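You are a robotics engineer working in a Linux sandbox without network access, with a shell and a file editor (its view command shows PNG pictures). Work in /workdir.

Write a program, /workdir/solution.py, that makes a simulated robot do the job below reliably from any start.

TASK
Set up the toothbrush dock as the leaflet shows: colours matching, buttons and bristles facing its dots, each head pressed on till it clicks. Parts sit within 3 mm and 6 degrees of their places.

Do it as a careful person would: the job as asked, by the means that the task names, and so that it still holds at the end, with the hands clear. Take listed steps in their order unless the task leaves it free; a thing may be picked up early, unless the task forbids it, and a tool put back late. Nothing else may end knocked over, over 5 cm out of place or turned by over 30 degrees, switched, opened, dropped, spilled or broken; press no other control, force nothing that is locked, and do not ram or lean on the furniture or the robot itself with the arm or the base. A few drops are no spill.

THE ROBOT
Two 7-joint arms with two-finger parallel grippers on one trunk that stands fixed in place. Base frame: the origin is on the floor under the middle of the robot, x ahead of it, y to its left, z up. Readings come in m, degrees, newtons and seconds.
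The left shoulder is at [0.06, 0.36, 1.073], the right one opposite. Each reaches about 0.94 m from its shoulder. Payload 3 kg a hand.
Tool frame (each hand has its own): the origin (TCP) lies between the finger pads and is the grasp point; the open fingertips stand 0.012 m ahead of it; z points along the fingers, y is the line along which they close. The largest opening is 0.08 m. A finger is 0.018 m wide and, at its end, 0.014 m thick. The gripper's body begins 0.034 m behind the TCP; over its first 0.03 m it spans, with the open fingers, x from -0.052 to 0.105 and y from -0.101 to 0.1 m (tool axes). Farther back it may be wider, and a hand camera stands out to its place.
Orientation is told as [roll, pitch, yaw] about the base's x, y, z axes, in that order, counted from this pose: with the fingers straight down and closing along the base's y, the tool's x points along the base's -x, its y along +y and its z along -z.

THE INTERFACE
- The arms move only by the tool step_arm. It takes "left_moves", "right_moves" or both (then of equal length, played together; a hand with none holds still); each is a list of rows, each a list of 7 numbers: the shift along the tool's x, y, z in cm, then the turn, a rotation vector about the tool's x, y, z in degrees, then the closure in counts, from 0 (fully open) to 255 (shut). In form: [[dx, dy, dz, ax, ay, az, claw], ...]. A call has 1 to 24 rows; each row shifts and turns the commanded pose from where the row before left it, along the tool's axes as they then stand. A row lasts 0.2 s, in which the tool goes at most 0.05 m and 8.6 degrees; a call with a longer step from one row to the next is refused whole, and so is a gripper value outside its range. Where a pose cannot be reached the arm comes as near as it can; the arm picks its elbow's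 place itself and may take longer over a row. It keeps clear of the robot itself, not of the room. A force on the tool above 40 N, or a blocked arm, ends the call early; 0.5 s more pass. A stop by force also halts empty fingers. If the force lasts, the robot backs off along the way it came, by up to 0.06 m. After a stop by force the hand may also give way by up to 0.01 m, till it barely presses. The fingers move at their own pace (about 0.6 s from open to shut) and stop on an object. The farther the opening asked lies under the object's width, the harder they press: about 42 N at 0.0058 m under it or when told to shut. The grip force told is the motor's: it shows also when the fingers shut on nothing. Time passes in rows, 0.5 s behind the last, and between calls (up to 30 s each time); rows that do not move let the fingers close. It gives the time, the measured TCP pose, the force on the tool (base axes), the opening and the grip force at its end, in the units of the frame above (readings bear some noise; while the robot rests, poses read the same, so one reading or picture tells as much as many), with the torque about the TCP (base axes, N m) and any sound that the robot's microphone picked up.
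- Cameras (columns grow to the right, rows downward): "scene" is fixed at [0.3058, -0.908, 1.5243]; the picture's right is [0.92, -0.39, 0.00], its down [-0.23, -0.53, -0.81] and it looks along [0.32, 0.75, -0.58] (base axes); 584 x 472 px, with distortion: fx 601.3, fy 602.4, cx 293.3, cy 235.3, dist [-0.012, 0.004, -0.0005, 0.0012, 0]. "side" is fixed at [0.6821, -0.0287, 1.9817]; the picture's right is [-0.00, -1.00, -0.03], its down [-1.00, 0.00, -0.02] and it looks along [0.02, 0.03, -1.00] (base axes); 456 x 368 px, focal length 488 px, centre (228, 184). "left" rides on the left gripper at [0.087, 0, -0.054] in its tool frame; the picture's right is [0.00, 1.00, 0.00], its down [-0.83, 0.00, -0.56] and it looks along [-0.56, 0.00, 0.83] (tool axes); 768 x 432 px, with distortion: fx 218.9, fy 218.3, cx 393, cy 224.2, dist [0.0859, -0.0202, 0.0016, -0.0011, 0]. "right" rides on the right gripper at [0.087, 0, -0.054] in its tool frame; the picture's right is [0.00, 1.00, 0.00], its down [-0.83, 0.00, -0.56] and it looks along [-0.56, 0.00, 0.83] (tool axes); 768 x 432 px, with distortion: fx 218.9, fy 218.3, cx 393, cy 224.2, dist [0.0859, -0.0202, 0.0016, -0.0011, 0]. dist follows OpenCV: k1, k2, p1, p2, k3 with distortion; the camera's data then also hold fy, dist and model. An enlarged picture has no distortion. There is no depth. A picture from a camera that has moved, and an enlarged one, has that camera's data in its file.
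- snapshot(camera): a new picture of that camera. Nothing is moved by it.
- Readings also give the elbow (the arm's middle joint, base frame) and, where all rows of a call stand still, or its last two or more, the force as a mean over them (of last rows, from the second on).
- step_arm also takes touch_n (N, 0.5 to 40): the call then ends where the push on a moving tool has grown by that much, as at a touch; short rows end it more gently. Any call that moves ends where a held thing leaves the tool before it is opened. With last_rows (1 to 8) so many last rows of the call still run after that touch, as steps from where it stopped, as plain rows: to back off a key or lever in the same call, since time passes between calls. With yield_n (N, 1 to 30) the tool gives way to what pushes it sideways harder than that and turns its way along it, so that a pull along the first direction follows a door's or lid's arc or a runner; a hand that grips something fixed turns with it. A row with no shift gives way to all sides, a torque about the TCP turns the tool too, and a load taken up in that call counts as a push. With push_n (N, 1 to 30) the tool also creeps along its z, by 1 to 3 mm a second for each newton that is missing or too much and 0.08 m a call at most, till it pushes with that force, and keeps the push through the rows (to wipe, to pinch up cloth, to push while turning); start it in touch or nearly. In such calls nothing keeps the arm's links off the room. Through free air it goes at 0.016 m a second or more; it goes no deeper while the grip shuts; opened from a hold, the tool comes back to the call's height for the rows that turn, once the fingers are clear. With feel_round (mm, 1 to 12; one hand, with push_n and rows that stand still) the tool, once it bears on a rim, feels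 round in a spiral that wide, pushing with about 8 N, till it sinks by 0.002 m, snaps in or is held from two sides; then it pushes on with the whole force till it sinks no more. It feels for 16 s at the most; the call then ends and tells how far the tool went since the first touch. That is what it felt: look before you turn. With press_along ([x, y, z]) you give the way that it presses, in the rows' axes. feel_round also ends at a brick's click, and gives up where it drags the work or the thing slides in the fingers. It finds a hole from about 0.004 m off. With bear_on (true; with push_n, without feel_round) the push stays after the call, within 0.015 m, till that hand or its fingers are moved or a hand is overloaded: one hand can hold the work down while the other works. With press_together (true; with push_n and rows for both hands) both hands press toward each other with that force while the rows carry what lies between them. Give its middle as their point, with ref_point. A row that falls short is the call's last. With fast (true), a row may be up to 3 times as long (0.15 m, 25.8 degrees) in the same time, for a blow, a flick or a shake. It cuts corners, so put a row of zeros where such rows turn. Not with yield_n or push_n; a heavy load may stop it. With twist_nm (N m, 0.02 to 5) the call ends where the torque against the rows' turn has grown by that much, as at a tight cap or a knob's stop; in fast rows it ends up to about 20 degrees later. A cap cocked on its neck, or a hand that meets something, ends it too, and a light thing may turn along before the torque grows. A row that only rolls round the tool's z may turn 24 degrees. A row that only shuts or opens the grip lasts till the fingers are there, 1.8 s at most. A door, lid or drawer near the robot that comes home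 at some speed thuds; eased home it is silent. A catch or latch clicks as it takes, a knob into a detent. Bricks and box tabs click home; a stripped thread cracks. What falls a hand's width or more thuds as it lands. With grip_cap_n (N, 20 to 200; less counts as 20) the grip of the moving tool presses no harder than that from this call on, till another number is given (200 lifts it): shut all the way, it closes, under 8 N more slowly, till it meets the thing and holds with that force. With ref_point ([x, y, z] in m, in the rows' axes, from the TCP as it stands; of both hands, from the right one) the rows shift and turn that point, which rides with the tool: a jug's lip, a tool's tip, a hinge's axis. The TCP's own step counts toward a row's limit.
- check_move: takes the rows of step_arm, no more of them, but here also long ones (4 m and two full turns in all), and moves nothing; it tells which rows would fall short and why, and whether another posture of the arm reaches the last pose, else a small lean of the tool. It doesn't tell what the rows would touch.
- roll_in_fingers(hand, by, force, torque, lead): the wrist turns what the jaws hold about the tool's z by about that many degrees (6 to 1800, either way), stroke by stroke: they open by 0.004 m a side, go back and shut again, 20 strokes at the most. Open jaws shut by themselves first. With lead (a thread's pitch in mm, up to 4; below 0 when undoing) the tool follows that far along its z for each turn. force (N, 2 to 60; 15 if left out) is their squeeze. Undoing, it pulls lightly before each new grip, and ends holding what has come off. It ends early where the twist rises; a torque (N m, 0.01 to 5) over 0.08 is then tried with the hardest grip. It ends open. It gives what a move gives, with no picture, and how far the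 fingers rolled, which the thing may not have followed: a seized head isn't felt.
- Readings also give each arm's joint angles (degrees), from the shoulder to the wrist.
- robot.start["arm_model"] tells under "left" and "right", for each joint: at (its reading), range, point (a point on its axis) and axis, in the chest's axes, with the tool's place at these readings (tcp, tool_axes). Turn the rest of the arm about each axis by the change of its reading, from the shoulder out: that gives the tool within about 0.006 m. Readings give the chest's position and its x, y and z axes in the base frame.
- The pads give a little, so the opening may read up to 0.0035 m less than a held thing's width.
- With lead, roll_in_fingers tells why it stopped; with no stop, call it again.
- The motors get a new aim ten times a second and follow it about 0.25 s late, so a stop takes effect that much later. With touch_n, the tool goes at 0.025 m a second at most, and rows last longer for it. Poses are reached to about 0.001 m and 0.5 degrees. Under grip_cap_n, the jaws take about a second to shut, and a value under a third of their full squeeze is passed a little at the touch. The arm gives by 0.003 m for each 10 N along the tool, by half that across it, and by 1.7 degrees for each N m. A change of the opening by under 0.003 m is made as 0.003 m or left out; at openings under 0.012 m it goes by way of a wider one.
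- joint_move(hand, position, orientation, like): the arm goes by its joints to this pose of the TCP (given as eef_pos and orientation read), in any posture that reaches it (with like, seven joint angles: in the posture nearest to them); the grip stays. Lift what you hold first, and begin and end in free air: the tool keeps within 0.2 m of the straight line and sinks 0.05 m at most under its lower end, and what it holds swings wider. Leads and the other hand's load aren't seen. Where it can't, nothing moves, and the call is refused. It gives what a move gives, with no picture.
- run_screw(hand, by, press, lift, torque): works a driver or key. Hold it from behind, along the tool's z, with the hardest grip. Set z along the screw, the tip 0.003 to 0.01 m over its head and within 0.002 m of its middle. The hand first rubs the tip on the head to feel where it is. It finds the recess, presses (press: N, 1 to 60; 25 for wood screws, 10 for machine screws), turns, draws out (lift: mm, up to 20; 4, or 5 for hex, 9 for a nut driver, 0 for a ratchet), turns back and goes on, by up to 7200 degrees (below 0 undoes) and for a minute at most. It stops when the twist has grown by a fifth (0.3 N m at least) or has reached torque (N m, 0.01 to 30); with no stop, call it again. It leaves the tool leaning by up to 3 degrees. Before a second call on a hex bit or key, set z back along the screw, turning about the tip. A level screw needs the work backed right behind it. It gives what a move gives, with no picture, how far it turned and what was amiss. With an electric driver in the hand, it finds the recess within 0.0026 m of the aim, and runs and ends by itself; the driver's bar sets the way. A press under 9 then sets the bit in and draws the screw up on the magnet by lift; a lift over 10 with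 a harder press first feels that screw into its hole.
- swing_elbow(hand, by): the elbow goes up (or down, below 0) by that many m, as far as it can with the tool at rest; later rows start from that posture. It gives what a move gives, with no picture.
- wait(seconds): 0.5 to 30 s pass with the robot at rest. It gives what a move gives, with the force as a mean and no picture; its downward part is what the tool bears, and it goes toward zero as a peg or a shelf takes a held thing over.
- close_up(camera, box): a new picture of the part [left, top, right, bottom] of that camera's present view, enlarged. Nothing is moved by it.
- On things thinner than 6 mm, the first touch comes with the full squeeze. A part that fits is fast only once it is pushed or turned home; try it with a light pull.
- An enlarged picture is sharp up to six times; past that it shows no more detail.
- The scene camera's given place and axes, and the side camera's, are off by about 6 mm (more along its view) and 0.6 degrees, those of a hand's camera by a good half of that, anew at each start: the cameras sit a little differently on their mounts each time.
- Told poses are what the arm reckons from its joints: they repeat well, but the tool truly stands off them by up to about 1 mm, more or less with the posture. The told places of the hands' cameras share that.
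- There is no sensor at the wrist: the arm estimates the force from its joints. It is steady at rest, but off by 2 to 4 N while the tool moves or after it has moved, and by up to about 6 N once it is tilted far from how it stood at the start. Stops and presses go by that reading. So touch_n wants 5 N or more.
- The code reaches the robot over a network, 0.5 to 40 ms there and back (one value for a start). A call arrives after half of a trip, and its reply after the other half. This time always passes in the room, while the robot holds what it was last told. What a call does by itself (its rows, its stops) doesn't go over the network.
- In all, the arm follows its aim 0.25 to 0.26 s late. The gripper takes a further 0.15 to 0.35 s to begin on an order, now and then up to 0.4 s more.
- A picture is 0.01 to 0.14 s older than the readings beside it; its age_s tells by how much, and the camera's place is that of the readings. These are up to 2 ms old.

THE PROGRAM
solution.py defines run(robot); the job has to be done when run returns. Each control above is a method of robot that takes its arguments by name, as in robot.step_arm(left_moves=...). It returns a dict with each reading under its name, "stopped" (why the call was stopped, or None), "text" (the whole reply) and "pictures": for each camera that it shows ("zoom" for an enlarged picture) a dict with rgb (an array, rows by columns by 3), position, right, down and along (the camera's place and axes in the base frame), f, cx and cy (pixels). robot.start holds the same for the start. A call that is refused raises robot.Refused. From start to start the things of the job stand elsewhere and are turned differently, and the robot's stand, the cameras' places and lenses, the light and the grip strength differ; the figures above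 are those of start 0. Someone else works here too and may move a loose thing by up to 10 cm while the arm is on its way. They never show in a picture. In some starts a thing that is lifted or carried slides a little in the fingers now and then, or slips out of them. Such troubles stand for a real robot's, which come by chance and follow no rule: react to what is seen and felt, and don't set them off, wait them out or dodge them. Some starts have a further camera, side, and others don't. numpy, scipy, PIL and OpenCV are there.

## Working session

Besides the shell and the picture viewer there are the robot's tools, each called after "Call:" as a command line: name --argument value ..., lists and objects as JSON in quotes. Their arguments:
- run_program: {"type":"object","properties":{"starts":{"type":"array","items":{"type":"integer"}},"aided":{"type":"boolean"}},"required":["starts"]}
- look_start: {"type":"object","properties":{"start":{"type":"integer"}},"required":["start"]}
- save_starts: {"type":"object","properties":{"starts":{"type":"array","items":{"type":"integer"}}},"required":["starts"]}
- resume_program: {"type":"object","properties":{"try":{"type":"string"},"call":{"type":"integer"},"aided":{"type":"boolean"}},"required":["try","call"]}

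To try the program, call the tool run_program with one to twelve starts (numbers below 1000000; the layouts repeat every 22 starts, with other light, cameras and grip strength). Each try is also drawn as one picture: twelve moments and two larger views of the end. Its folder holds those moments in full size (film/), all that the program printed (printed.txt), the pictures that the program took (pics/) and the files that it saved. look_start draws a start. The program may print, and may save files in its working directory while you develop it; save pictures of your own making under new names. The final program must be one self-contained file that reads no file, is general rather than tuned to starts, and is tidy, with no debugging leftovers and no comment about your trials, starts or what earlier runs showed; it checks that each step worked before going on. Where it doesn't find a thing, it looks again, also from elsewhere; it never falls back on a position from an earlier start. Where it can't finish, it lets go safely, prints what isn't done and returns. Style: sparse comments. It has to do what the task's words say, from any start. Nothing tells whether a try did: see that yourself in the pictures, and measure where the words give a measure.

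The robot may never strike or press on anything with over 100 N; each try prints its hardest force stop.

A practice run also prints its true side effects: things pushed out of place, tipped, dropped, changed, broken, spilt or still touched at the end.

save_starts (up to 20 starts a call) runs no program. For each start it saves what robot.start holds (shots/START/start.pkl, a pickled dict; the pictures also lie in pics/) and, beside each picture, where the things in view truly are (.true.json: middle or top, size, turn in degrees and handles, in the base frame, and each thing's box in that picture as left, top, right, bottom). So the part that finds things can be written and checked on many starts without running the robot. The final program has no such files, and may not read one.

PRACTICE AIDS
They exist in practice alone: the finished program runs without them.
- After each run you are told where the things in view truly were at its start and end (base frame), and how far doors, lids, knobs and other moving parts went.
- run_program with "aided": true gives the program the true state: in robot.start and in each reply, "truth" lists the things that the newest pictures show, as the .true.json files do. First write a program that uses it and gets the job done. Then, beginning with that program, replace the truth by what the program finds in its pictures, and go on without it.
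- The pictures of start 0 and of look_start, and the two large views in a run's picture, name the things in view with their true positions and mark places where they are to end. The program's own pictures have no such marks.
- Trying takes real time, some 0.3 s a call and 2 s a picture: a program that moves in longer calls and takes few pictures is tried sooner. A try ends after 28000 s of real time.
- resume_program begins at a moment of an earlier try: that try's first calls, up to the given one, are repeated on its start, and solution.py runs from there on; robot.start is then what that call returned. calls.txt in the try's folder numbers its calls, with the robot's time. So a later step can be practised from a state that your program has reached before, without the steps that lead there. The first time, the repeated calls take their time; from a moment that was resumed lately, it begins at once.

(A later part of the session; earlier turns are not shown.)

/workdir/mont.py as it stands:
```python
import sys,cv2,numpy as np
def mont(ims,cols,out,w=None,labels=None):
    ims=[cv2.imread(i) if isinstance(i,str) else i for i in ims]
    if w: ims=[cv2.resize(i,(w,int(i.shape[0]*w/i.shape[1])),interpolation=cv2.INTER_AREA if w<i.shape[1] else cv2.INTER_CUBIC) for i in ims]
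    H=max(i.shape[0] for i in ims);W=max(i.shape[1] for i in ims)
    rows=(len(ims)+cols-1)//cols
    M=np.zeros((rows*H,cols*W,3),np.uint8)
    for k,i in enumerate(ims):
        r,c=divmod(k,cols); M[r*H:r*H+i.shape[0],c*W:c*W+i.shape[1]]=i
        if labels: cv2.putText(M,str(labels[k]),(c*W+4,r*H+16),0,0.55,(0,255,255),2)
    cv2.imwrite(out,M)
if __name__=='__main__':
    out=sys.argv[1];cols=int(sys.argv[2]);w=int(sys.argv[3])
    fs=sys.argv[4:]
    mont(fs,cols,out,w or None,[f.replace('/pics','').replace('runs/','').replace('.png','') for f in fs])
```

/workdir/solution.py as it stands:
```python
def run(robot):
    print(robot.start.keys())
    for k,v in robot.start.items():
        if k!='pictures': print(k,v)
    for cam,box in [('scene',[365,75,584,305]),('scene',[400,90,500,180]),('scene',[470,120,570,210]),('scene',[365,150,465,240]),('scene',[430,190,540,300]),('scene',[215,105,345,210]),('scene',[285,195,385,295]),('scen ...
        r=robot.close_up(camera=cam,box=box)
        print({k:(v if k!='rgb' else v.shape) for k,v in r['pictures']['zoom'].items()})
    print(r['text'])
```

View /workdir/pics/a.png

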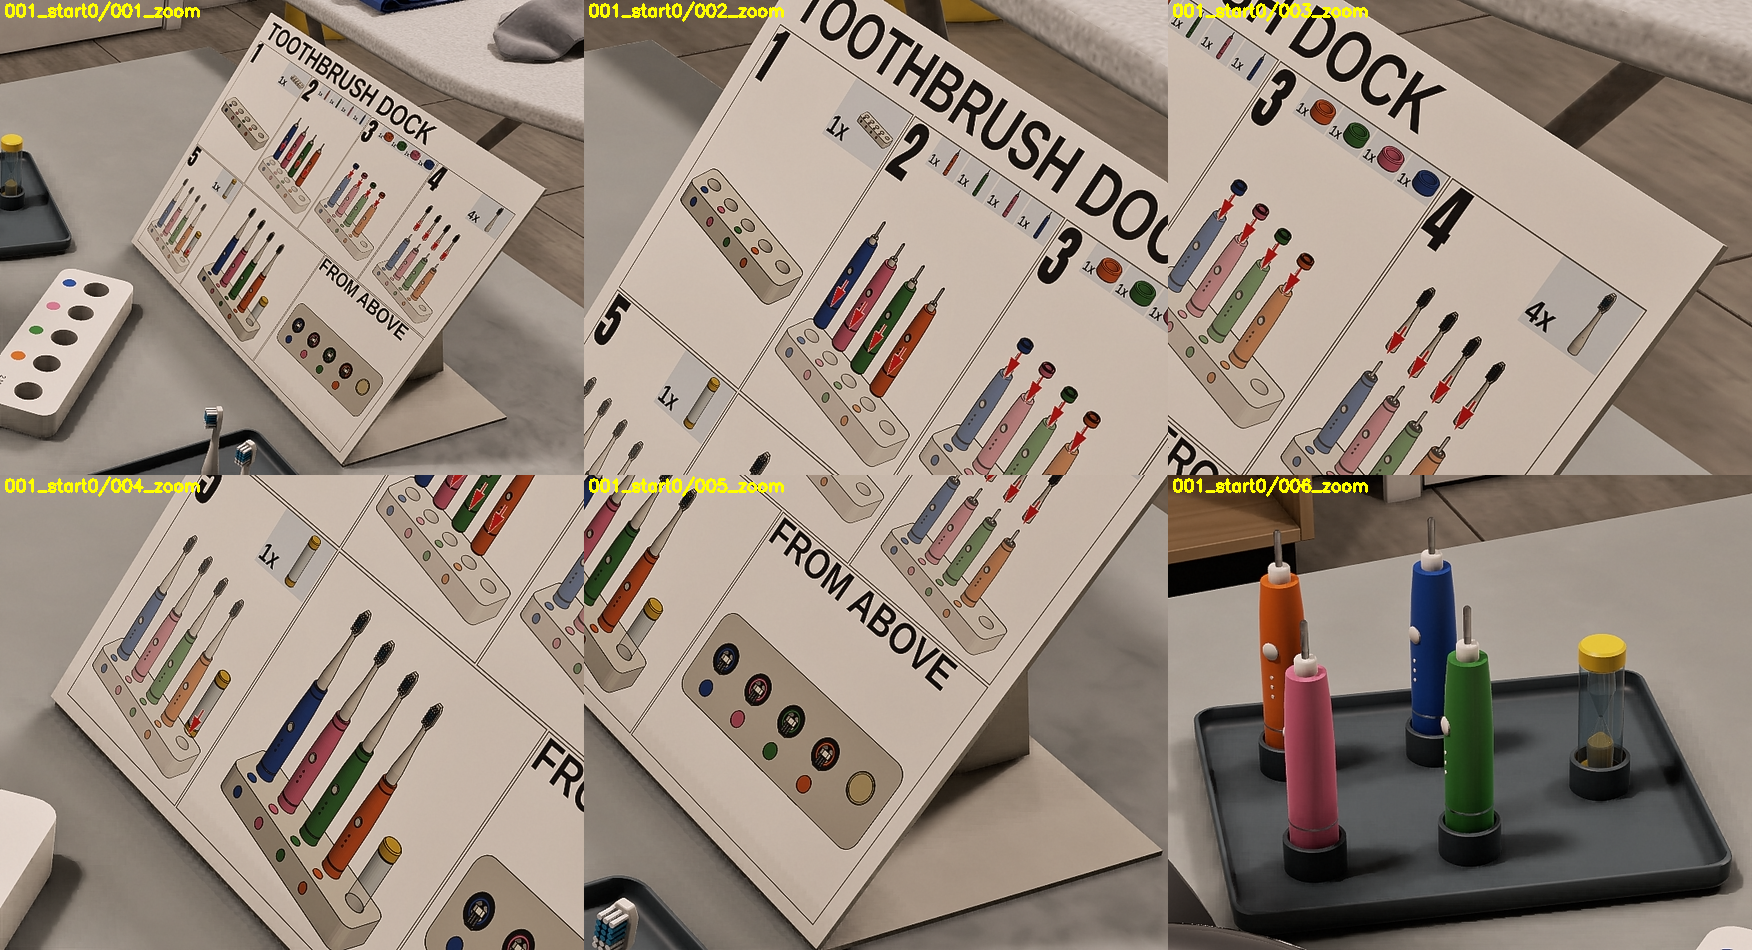

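View /workdir/pics/b.png

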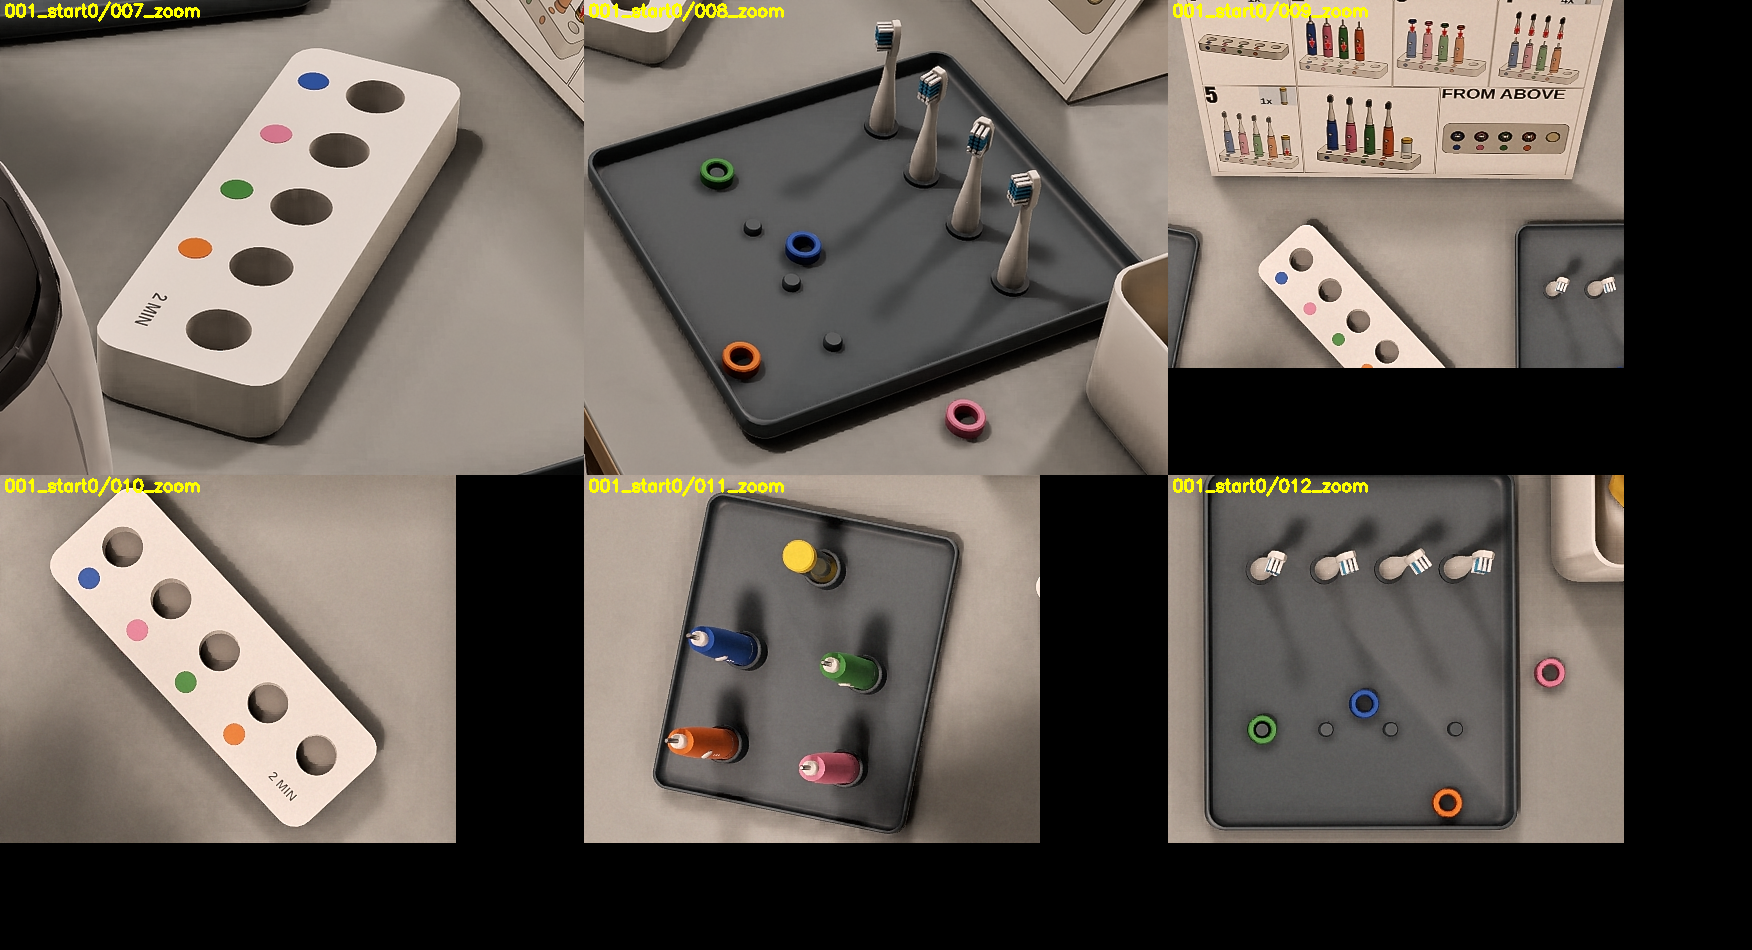

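```bash
cd /workdir; python3 mont.py pics/a.png 3 0 shots/{1,2,3,4,5,6,7,8,9}/pics/000_scene.png;  python3 mont.py pics/b.png 3 0 shots/{10,11,12,13,14,15,16,17,18}/pics/000_scene.png
python3 - <<'E'
import json,pickle,glob,numpy as np
for s in range(20):
    st=pickle.load(open(f'shots/{s}/start.pkl','rb'))
    T={}
    for f in glob.glob(f'shots/{s}/pics/*.true.json'):
        for t in json.load(open(f))['things']:
            T[(t['name'],tuple(t['centre']))]=t
    print('==',s,list(st['pictures']),st['left_eef_pos'],st['left_orientation'],st['right_eef_pos'],st['right_orientation'],st['chest position'],np.round(st['pictures']['scene']['position'],2),st['pictures']['scene']['rgb'].shape, round(st['pictures']['scene']['f']), st['pictures']['left']['rgb'].shape,st['pictures']['left']['f'])
    print('  '+'; '.join(f"{t['name'].replace('toothbrush ','').replace('marker ','')} {t['centre']} {t['yaw']:.0f}"+(f" T{t['tilt']}" if t['tilt'] else '')+(f" {t['size']}" if s<4 or 'dock' in t['name'] else '') for k,t in sorted(T.items())))
E
```

```text
== 0 ['scene', 'right', 'left', 'side'] [0.5292, 0.2006, 1.0744] [0.0, 0.0, 0.0] [0.373, -0.6398, 1.0403] [0.0, 0.1, 0.1] [0.0, 0.0001, 1.0731] [ 0.31 -0.91  1.52] (472, 584, 3) 601 (432, 768, 3) 218.9
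  blue ring [0.724, -0.294, 0.75] 139 [0.021, 0.02, 0.008]; blue handle [0.793, 0.382, 0.82] -77 [0.026, 0.026, 0.147]; brush head [0.823, -0.362, 0.792] -100 [0.016, 0.019, 0.086]; brush head [0.823, -0.315, 0.792] -55 [0.016, 0.019, 0.086]; brush head [0.823, -0.267, 0.792] -75 [0.016, 0.019, 0.086]; brush head [0.823, -0.218, 0.792] -110 [0.016, 0.019, 0.086]; green ring [0.705, -0.218, 0.75] -90 [0.021, 0.02, 0.008]; green handle [0.771, 0.275, 0.82] -92 [0.026, 0.026, 0.147]; handle tray [0.782, 0.329, 0.753] -102 [0.23, 0.27, 0.026]; orange ring [0.65, -0.355, 0.75] -144 [0.021, 0.02, 0.008]; orange handle [0.71, 0.399, 0.82] -52 [0.026, 0.026, 0.147]; pink ring [0.747, -0.434, 0.744] 116 [0.021, 0.02, 0.008]; pink handle [0.688, 0.292, 0.82] -142 [0.026, 0.026, 0.147]; sand timer [0.865, 0.312, 0.791] -102 [0.026, 0.026, 0.09]; dock [0.784, 0.01, 0.755] -137 [0.25, 0.084, 0.03]
== 1 ['scene', 'right', 'left', 'side'] [0.5136, 0.6552, 1.0052] [0.0, 0.0, 0.0] [0.5168, -0.3323, 1.0973] [0.0, 0.0, 0.0] [-0.0, -0.0, 1.073] [ 0.55 -0.74  1.57] (472, 584, 3) 471 (432, 768, 3) 218.9
  blue ring [0.71, -0.481, 0.75] 109 [0.021, 0.02, 0.008]; blue handle [0.74, 0.194, 0.82] -67 [0.026, 0.026, 0.147]; brush head [0.774, -0.456, 0.792] -100 [0.016, 0.019, 0.086]; brush head [0.774, -0.409, 0.792] -55 [0.016, 0.019, 0.086]; brush head [0.774, -0.361, 0.792] -75 [0.016, 0.019, 0.086]; brush head [0.775, -0.311, 0.792] -110 [0.016, 0.019, 0.086]; brush head tray [0.716, -0.384, 0.753] -90 [0.23, 0.27, 0.026]; clothes airer [0.5, 0.9, 0.649] -90 [0.619, 0.499, 1.298]; green ring [0.656, -0.311, 0.75] -90 [0.021, 0.02, 0.008]; green handle [0.735, 0.084, 0.82] -82 [0.026, 0.026, 0.147]; orange ring [0.717, -0.42, 0.75] 117 [0.021, 0.02, 0.008]; orange handle [0.655, 0.198, 0.82] -42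 [0.026, 0.026, 0.147]; pink ring [0.706, -0.363, 0.75] -172 [0.021, 0.02, 0.008]; pink handle [0.65, 0.088, 0.82] -132 [0.026, 0.026, 0.147]; sand timer [0.822, 0.135, 0.791] -92 [0.026, 0.026, 0.09]; dock [0.697, -0.126, 0.755] 16 [0.25, 0.084, 0.03]
== 2 ['scene', 'right', 'left', 'side'] [0.5374, 0.8057, 1.0552] [0.0, 0.0, 0.0] [0.5061, -0.2685, 0.9897] [0.0, 0.0, 0.0] [-0.0, -0.0, 1.0731] [ 0.37 -0.48  1.75] (472, 584, 3) 491 (432, 768, 3) 218.9
  blue ring [0.772, -0.29, 0.75] 131 [0.021, 0.02, 0.008]; blue handle [0.772, 0.374, 0.82] -82 [0.026, 0.026, 0.147]; brush head [0.823, -0.362, 0.792] -100 [0.016, 0.019, 0.086]; brush head [0.823, -0.266, 0.792] -75 [0.016, 0.019, 0.086]; brush head [0.823, -0.217, 0.792] -110 [0.016, 0.019, 0.086]; brush head [0.824, -0.315, 0.792] -55 [0.016, 0.019, 0.086]; brush head tray [0.765, -0.29, 0.753] -90 [0.23, 0.27, 0.026]; green ring [0.705, -0.218, 0.75] -90 [0.021, 0.02, 0.008]; green handle [0.74, 0.269, 0.82] -97 [0.026, 0.026, 0.147]; orange ring [0.645, -0.337, 0.75] -81 [0.021, 0.02, 0.008]; orange handle [0.691, 0.399, 0.82] -57 [0.026, 0.026, 0.147]; pink ring [0.749, -0.43, 0.744] -136 [0.021, 0.02, 0.008]; pink handle [0.658, 0.294, 0.82] -147 [0.026, 0.026, 0.147]; sand timer [0.837, 0.296, 0.791] -107 [0.026, 0.026, 0.09]; dock [0.756, -0.027, 0.755] -53 [0.25, 0.084, 0.03]
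== 3 ['scene', 'right', 'left', 'side'] [0.6129, 0.2167, 0.9977] [0.0, 0.0, -0.1] [0.5499, -0.2067, 1.0779] [0.0, -0.1, 0.0] [-0.0001, -0.0, 1.073] [ 0.22 -0.69  1.36] (472, 584, 3) 575 (432, 768, 3) 218.9
  blue ring [0.698, -0.3, 0.75] 118 [0.021, 0.02, 0.008]; blue handle [0.703, 0.39, 0.82] -50 [0.026, 0.026, 0.147]; brush head [0.755, -0.354, 0.792] -101 [0.016, 0.019, 0.086]; brush head [0.757, -0.308, 0.792] -56 [0.016, 0.019, 0.086]; brush head [0.757, -0.259, 0.792] -76 [0.016, 0.019, 0.086]; brush head [0.758, -0.21, 0.792] -111 [0.016, 0.019, 0.086]; brush head tray [0.699, -0.281, 0.753] -91 [0.23, 0.27, 0.026]; green ring [0.64, -0.208, 0.75] -91 [0.021, 0.02, 0.008]; green handle [0.731, 0.284, 0.82] -65 [0.026, 0.026, 0.147]; handle tray [0.717, 0.337, 0.753] -75 [0.23, 0.27, 0.026]; orange ring [0.647, -0.433, 0.744] -93 [0.021, 0.02, 0.008]; orange handle [0.621, 0.369, 0.82] -25 [0.026, 0.026, 0.147]; pink ring [0.704, -0.365, 0.75] 11 [0.021, 0.02, 0.008]; pink handle [0.649, 0.262, 0.82] -115 [0.026, 0.026, 0.147]; sand timer [0.8, 0.359, 0.791] -75 [0.026, 0.026, 0.09]; dock [0.683, 0.009, 0.755] -134 [0.25, 0.084, 0.03]
== 4 ['scene', 'right', 'left', 'side'] [0.5949, 0.2409, 1.0953] [0.0, 0.0, 0.0] [0.6125, -0.2875, 1.0699] [0.0, 0.0, 0.0] [-0.0, -0.0001, 1.0728] [ 1.11 -0.44  1.59] (472, 584, 3) 456 (432, 768, 3) 218.9
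  blue ring [0.749, -0.423, 0.75] -143; blue handle [0.753, 0.31, 0.82] -55; brush head [0.804, -0.267, 0.792] -108; brush head [0.806, -0.316, 0.792] -73; brush head [0.808, -0.365, 0.792] -53; brush head [0.81, -0.411, 0.792] -98; brush head tray [0.749, -0.342, 0.753] -88; green ring [0.686, -0.273, 0.75] -88; green handle [0.773, 0.202, 0.82] -70; handle tray [0.763, 0.256, 0.753] -80; orange ring [0.729, -0.329, 0.75] -84; orange handle [0.669, 0.295, 0.82] -30; pink ring [0.655, -0.393, 0.75] -106; pink handle [0.689, 0.186, 0.82] -120; sand timer [0.846, 0.271, 0.791] -80; dock [0.734, -0.036, 0.755] -111 [0.25, 0.084, 0.03]
== 5 ['scene', 'right', 'left', 'side'] [0.5321, 0.2947, 1.093] [0.0, 0.0, 0.0] [0.6706, -0.1914, 1.0512] [0.0, 0.0, 0.0] [0.0001, 0.0001, 1.073] [1.22 0.1  1.59] (472, 584, 3) 532 (432, 768, 3) 218.9
  blue ring [0.649, -0.315, 0.75] 9; blue handle [0.773, 0.385, 0.82] -71; brush head [0.789, -0.309, 0.792] -100; brush head [0.79, -0.262, 0.792] -55; brush head [0.79, -0.214, 0.792] -75; brush head [0.79, -0.164, 0.792] -110; brush head tray [0.731, -0.237, 0.753] -90; green ring [0.671, -0.165, 0.75] -90; green handle [0.762, 0.276, 0.82] -86; handle tray [0.767, 0.33, 0.753] -96; orange ring [0.739, -0.274, 0.75] 27; orange handle [0.688, 0.394, 0.82] -46; pink ring [0.64, -0.253, 0.75] -168; pink handle [0.677, 0.284, 0.82] -136; sand timer [0.852, 0.322, 0.791] -96; dock [0.782, 0.06, 0.755] -162 [0.25, 0.084, 0.03]
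== 6 ['scene', 'right', 'left', 'side'] [0.5671, 0.2304, 1.0219] [0.0, -0.1, -0.1] [0.572, -0.2938, 1.0363] [0.0, 0.0, 0.0] [0.0002, 0.0001, 1.073] [ 0.95 -0.7   1.43] (472, 584, 3) 452 (432, 768, 3) 218.9
  blue ring [0.628, -0.323, 0.75] -13; blue handle [0.752, 0.377, 0.82] -79; brush head [0.773, -0.362, 0.792] -100; brush head [0.773, -0.315, 0.792] -55; brush head [0.773, -0.267, 0.792] -75; brush head [0.773, -0.218, 0.792] -110; brush head tray [0.715, -0.29, 0.753] -90; green ring [0.655, -0.218, 0.75] -90; green handle [0.726, 0.27, 0.82] -94; handle tray [0.739, 0.324, 0.753] -104; orange ring [0.692, -0.332, 0.75] -117; orange handle [0.669, 0.397, 0.82] -54; pink ring [0.653, -0.425, 0.744] -148; pink handle [0.643, 0.291, 0.82] -144; sand timer [0.821, 0.304, 0.791] -104; dock [0.737, 0.02, 0.755] -33 [0.25, 0.084, 0.03]
== 7 ['scene', 'right', 'left', 'side'] [0.557, 0.7836, 0.9956] [0.0, 0.0, 0.0] [0.5415, -0.2797, 1.015] [0.0, 0.0, 0.0] [0.0001, -0.0, 1.0728] [0.42 0.04 2.  ] (472, 584, 3) 623 (432, 768, 3) 218.9
  blue ring [0.724, -0.471, 0.744] 86; blue handle [0.744, 0.298, 0.82] -67; brush head [0.773, -0.412, 0.792] -100; brush head [0.773, -0.365, 0.792] -55; brush head [0.773, -0.317, 0.792] -75; brush head [0.773, -0.268, 0.792] -110; brush head tray [0.715, -0.34, 0.753] -90; clothes airer [0.5, 0.95, 0.649] -90; green ring [0.655, -0.268, 0.75] -90; green handle [0.741, 0.188, 0.82] -82; orange ring [0.621, -0.322, 0.75] 178; orange handle [0.659, 0.301, 0.82] -42; pink ring [0.713, -0.358, 0.75] 12; pink handle [0.656, 0.191, 0.82] -132; sand timer [0.828, 0.24, 0.791] -92; dock [0.676, 0.007, 0.755] -27 [0.25, 0.084, 0.03]
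== 8 ['scene', 'right', 'left', 'side'] [0.6166, 0.2352, 1.0782] [0.0, 0.1, -0.1] [0.4865, -0.2253, 1.0705] [0.0, -0.1, 0.0] [0.0001, 0.0, 1.0731] [ 0.47 -0.8   1.42] (472, 584, 3) 450 (432, 768, 3) 218.9
  blue ring [0.707, -0.476, 0.744] 72; blue handle [0.727, 0.349, 0.82] -67; brush head [0.773, -0.412, 0.792] -100; brush head [0.773, -0.365, 0.792] -55; brush head [0.773, -0.317, 0.792] -75; brush head [0.773, -0.268, 0.792] -110; brush head tray [0.715, -0.34, 0.753] -90; green ring [0.655, -0.268, 0.75] -90; green handle [0.723, 0.239, 0.82] -82; handle tray [0.725, 0.294, 0.753] -92; orange ring [0.721, -0.429, 0.75] -131; orange handle [0.642, 0.352, 0.82] -42; pink ring [0.596, -0.309, 0.75] -58; pink handle [0.638, 0.242, 0.82] -132; sand timer [0.81, 0.291, 0.791] -92; dock [0.7, -0.049, 0.755] 126 [0.25, 0.084, 0.03]
== 9 ['scene', 'right', 'left', 'side'] [0.6675, 0.1403, 1.084] [-0.1, 0.1, 0.0] [0.5158, -0.3261, 1.016] [0.0, 0.0, 0.0] [-0.0001, 0.0, 1.073] [ 0.19 -1.03  2.18] (472, 584, 3) 623 (432, 768, 3) 218.9
  blue ring [0.616, -0.464, 0.75] 120; blue handle [0.75, 0.214, 0.82] -86; brush head [0.719, -0.453, 0.792] -100; brush head [0.719, -0.406, 0.792] -55; brush head [0.719, -0.357, 0.792] -75; brush head [0.72, -0.308, 0.792] -110; brush head tray [0.661, -0.381, 0.753] -90; green ring [0.601, -0.308, 0.75] -90; green handle [0.71, 0.111, 0.82] -101; handle tray [0.73, 0.163, 0.753] -111; orange ring [0.642, -0.386, 0.75] -43; orange handle [0.67, 0.245, 0.82] -61; pink ring [0.678, -0.475, 0.75] -47; pink handle [0.631, 0.142, 0.82] -151; sand timer [0.809, 0.132, 0.791] -111; dock [0.733, -0.098, 0.755] 12 [0.25, 0.084, 0.03]
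== 10 ['scene', 'right', 'left', 'side'] [0.5873, 0.3509, 1.089] [0.0, 0.1, -0.1] [0.669, -0.1953, 1.09] [0.0, 0.0, 0.0] [-0.0, -0.0001, 1.073] [1.32 0.04 1.47] (472, 584, 3) 512 (432, 768, 3) 218.9
  blue ring [0.595, -0.206, 0.75] -112; blue handle [0.746, 0.386, 0.82] -72; brush head [0.773, -0.312, 0.792] -100; brush head [0.773, -0.265, 0.792] -55; brush head [0.773, -0.217, 0.792] -75; brush head [0.773, -0.168, 0.792] -110; brush head tray [0.715, -0.24, 0.753] -90; green ring [0.655, -0.168, 0.75] -90; green handle [0.732, 0.277, 0.82] -87; handle tray [0.739, 0.331, 0.753] -97; orange ring [0.606, -0.247, 0.75] 17; orange handle [0.662, 0.397, 0.82] -47; pink ring [0.714, -0.31, 0.75] 16; pink handle [0.648, 0.288, 0.82] -137; sand timer [0.823, 0.32, 0.791] -97; dock [0.707, 0.033, 0.755] 153 [0.25, 0.084, 0.03]
== 11 ['scene', 'right', 'left', 'side'] [0.6255, 0.2178, 1.0393] [0.0, 0.0, -0.1] [0.5206, -0.3841, 0.9918] [0.0, 0.0, 0.0] [0.0001, 0.0001, 1.073] [ 0.49 -0.64  1.64] (472, 584, 3) 413 (432, 768, 3) 218.9
  blue ring [0.696, -0.47, 0.75] 138; blue handle [0.737, 0.245, 0.82] -62; brush head [0.767, -0.452, 0.792] -102; brush head [0.769, -0.406, 0.792] -57; brush head [0.77, -0.357, 0.792] -77; brush head [0.772, -0.308, 0.792] -112; brush head tray [0.711, -0.379, 0.753] -92; green ring [0.654, -0.305, 0.75] -92; green handle [0.744, 0.135, 0.82] -77; handle tray [0.741, 0.19, 0.753] -87; orange ring [0.689, -0.414, 0.75] 109; orange handle [0.653, 0.24, 0.82] -37; pink ring [0.676, -0.532, 0.744] -111; pink handle [0.659, 0.13, 0.82] -127; sand timer [0.826, 0.196, 0.791] -87; dock [0.702, -0.111, 0.755] -38 [0.25, 0.084, 0.03]
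== 12 ['scene', 'right', 'left', 'side'] [0.4877, 0.216, 1.0549] [0.0, 0.0, 0.0] [0.547, -0.2545, 1.0696] [0.0, 0.0, 0.0] [-0.0001, -0.0001, 1.0731] [ 0.96 -0.49  1.58] (472, 584, 3) 434 (432, 768, 3) 218.9
  blue ring [0.706, -0.286, 0.75] -169; blue handle [0.752, 0.395, 0.82] -60; brush head [0.82, -0.218, 0.792] -109; brush head [0.821, -0.267, 0.792] -74; brush head [0.822, -0.316, 0.792] -54; brush head [0.823, -0.362, 0.792] -99; brush head tray [0.763, -0.292, 0.753] -89; green ring [0.702, -0.221, 0.75] -89; green handle [0.761, 0.285, 0.82] -75; handle tray [0.757, 0.34, 0.753] -85; orange ring [0.652, -0.354, 0.75] 66; orange handle [0.667, 0.388, 0.82] -35; pink ring [0.766, -0.32, 0.75] 84; pink handle [0.677, 0.278, 0.82] -125; sand timer [0.842, 0.347, 0.791] -85; dock [0.742, 0.008, 0.755] -115 [0.25, 0.084, 0.03]
== 13 ['scene', 'right', 'left', 'side'] [0.6669, 0.1667, 1.0847] [0.2, 0.0, 0.0] [0.3236, -0.6874, 1.0356] [0.2, -0.1, 0.4] [-0.0, -0.0001, 1.073] [ 0.26 -0.9   1.58] (472, 584, 3) 571 (432, 768, 3) 218.9
  blue ring [0.653, -0.376, 0.75] 1; blue handle [0.739, 0.237, 0.82] -48; brush head [0.823, -0.462, 0.792] -100; brush head [0.823, -0.415, 0.792] -55; brush head [0.823, -0.367, 0.792] -75; brush head [0.823, -0.318, 0.792] -110; green ring [0.705, -0.318, 0.75] -90; green handle [0.772, 0.132, 0.82] -63; handle tray [0.755, 0.184, 0.753] -73; orange ring [0.706, -0.531, 0.744] -158; orange handle [0.658, 0.212, 0.82] -23; pink ring [0.65, -0.472, 0.75] 167; pink handle [0.69, 0.107, 0.82] -113; sand timer [0.837, 0.209, 0.791] -73; dock [0.759, -0.123, 0.755] -167 [0.25, 0.084, 0.03]
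== 14 ['scene', 'right', 'left', 'side'] [0.5262, 0.1182, 1.076] [0.0, 0.0, 0.0] [0.3316, -0.6795, 0.9913] [0.1, 0.1, 0.0] [0.0, 0.0002, 1.0731] [ 0.39 -0.75  1.74] (472, 584, 3) 511 (432, 768, 3) 218.9
  blue ring [0.655, -0.383, 0.75] 175; blue handle [0.75, 0.272, 0.82] -63; brush head [0.79, -0.45, 0.792] -106; brush head [0.795, -0.404, 0.792] -61; brush head [0.8, -0.356, 0.792] -81; brush head [0.805, -0.307, 0.792] -116; green ring [0.687, -0.296, 0.75] -96; green handle [0.753, 0.162, 0.82] -78; handle tray [0.752, 0.217, 0.753] -88; orange ring [0.647, -0.448, 0.75] 146; orange handle [0.665, 0.27, 0.82] -38; pink ring [0.754, -0.529, 0.744] 74; pink handle [0.669, 0.16, 0.82] -128; sand timer [0.837, 0.22, 0.791] -88; dock [0.722, -0.098, 0.755] -46 [0.25, 0.084, 0.03]
== 15 ['scene', 'right', 'left', 'side'] [0.6261, 0.2892, 1.0904] [0.0, 0.0, 0.0] [0.3731, -0.6404, 1.0103] [-0.1, -0.1, 0.2] [0.0001, -0.0, 1.073] [ 0.49 -0.94  1.55] (472, 584, 3) 549 (432, 768, 3) 218.9
  blue ring [0.743, -0.418, 0.744] -135; blue handle [0.758, 0.36, 0.82] -60; brush head [0.823, -0.362, 0.792] -100; brush head [0.823, -0.266, 0.792] -75; brush head [0.823, -0.217, 0.792] -110; brush head [0.824, -0.315, 0.792] -55; green ring [0.705, -0.218, 0.75] -90; green handle [0.767, 0.25, 0.82] -75; handle tray [0.763, 0.305, 0.753] -85; orange ring [0.645, -0.331, 0.75] 107; orange handle [0.673, 0.352, 0.82] -35; pink ring [0.663, -0.434, 0.744] -80; pink handle [0.683, 0.243, 0.82] -125; sand timer [0.847, 0.313, 0.791] -85; dock [0.749, 0.029, 0.755] 138 [0.25, 0.084, 0.03]
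== 16 ['scene', 'right', 'left', 'side'] [0.5432, 0.7995, 0.991] [-0.1, -0.1, 0.0] [0.594, -0.2739, 1.0165] [0.0, 0.0, 0.0] [0.0001, -0.0, 1.0729] [0.25 0.71 1.75] (472, 584, 3) 623 (432, 768, 3) 218.9
  blue ring [0.668, -0.321, 0.75] 55; blue handle [0.775, 0.324, 0.82] -76; brush head [0.822, -0.211, 0.792] -107; brush head [0.825, -0.26, 0.792] -72; brush head [0.828, -0.309, 0.792] -52; brush head [0.83, -0.355, 0.792] -97; brush head tray [0.768, -0.287, 0.753] -87; clothes airer [0.55, 1.0, 0.649] -90; green ring [0.704, -0.219, 0.75] -87; green handle [0.754, 0.216, 0.82] -91; orange ring [0.776, -0.256, 0.75] 91; orange handle [0.692, 0.34, 0.82] -51; pink ring [0.751, -0.31, 0.75] -43; pink handle [0.671, 0.232, 0.82] -141; sand timer [0.848, 0.253, 0.791] -101; dock [0.784, -0.007, 0.755] -18 [0.25, 0.084, 0.03]
== 17 ['scene', 'right', 'left', 'side'] [0.6478, 0.1265, 1.0209] [0.0, 0.0, 0.0] [0.5285, -0.4077, 1.0658] [0.0, 0.0, 0.0] [0.0, -0.0, 1.0729] [ 1.08 -0.79  1.41] (472, 584, 3) 520 (432, 768, 3) 218.9
  blue ring [0.717, -0.41, 0.75] 31; blue handle [0.786, 0.197, 0.82] -62; brush head [0.798, -0.367, 0.792] -108; brush head [0.8, -0.417, 0.792] -73; brush head [0.802, -0.465, 0.792] -53; brush head [0.804, -0.512, 0.792] -98; brush head tray [0.743, -0.442, 0.753] -88; green ring [0.68, -0.373, 0.75] -88; green handle [0.793, 0.087, 0.82] -77; handle tray [0.789, 0.142, 0.753] -87; orange ring [0.651, -0.538, 0.75] 35; orange handle [0.701, 0.191, 0.82] -37; pink ring [0.736, -0.49, 0.75] 141; pink handle [0.708, 0.082, 0.82] -127; sand timer [0.874, 0.147, 0.791] -87; dock [0.68, -0.132, 0.755] 108 [0.25, 0.084, 0.03]
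== 18 ['scene', 'right', 'left', 'side'] [0.6063, 0.1587, 1.0237] [0.0, 0.0, 0.0] [0.4814, -0.2931, 1.0615] [0.0, 0.0, 0.0] [0.0001, -0.0, 1.0728] [ 0.93 -0.6   1.53] (472, 584, 3) 440 (432, 768, 3) 218.9
  blue ring [0.727, -0.319, 0.75] -125; blue handle [0.745, 0.35, 0.82] -61; brush head [0.778, -0.416, 0.792] -102; brush head [0.78, -0.369, 0.792] -57; brush head [0.781, -0.321, 0.792] -77; brush head [0.783, -0.272, 0.792] -112; brush head tray [0.722, -0.343, 0.753] -92; green ring [0.664, -0.269, 0.75] -92; green handle [0.753, 0.24, 0.82] -76; handle tray [0.749, 0.295, 0.753] -86; orange ring [0.609, -0.34, 0.75] 77; orange handle [0.661, 0.345, 0.82] -36; pink ring [0.662, -0.364, 0.75] 138; pink handle [0.668, 0.235, 0.82] -126; sand timer [0.834, 0.301, 0.791] -86; dock [0.682, -0.063, 0.755] -173 [0.25, 0.084, 0.03]
== 19 ['scene', 'right', 'left', 'side'] [0.5231, 0.8208, 1.0343] [0.0, 0.0, 0.0] [0.5154, -0.2379, 1.0947] [-0.1, 0.1, 0.0] [0.0, -0.0001, 1.073] [ 0.79 -0.65  1.61] (472, 584, 3) 440 (432, 768, 3) 218.9
  blue ring [0.747, -0.393, 0.75] 57; blue handle [0.754, 0.39, 0.82] -60; brush head [0.81, -0.219, 0.792] -108; brush head [0.812, -0.268, 0.792] -73; brush head [0.814, -0.316, 0.792] -53; brush head [0.815, -0.363, 0.792] -98; brush head tray [0.754, -0.294, 0.753] -88; clothes airer [0.55, 1.0, 0.649] -90; green ring [0.692, -0.224, 0.75] -88; green handle [0.764, 0.281, 0.82] -75; orange ring [0.732, -0.336, 0.75] 18; orange handle [0.669, 0.383, 0.82] -35; pink ring [0.853, -0.371, 0.75] -158; pink handle [0.679, 0.273, 0.82] -125; sand timer [0.844, 0.343, 0.791] -85; dock [0.741, 0.035, 0.755] -14 [0.25, 0.084, 0.03]
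```

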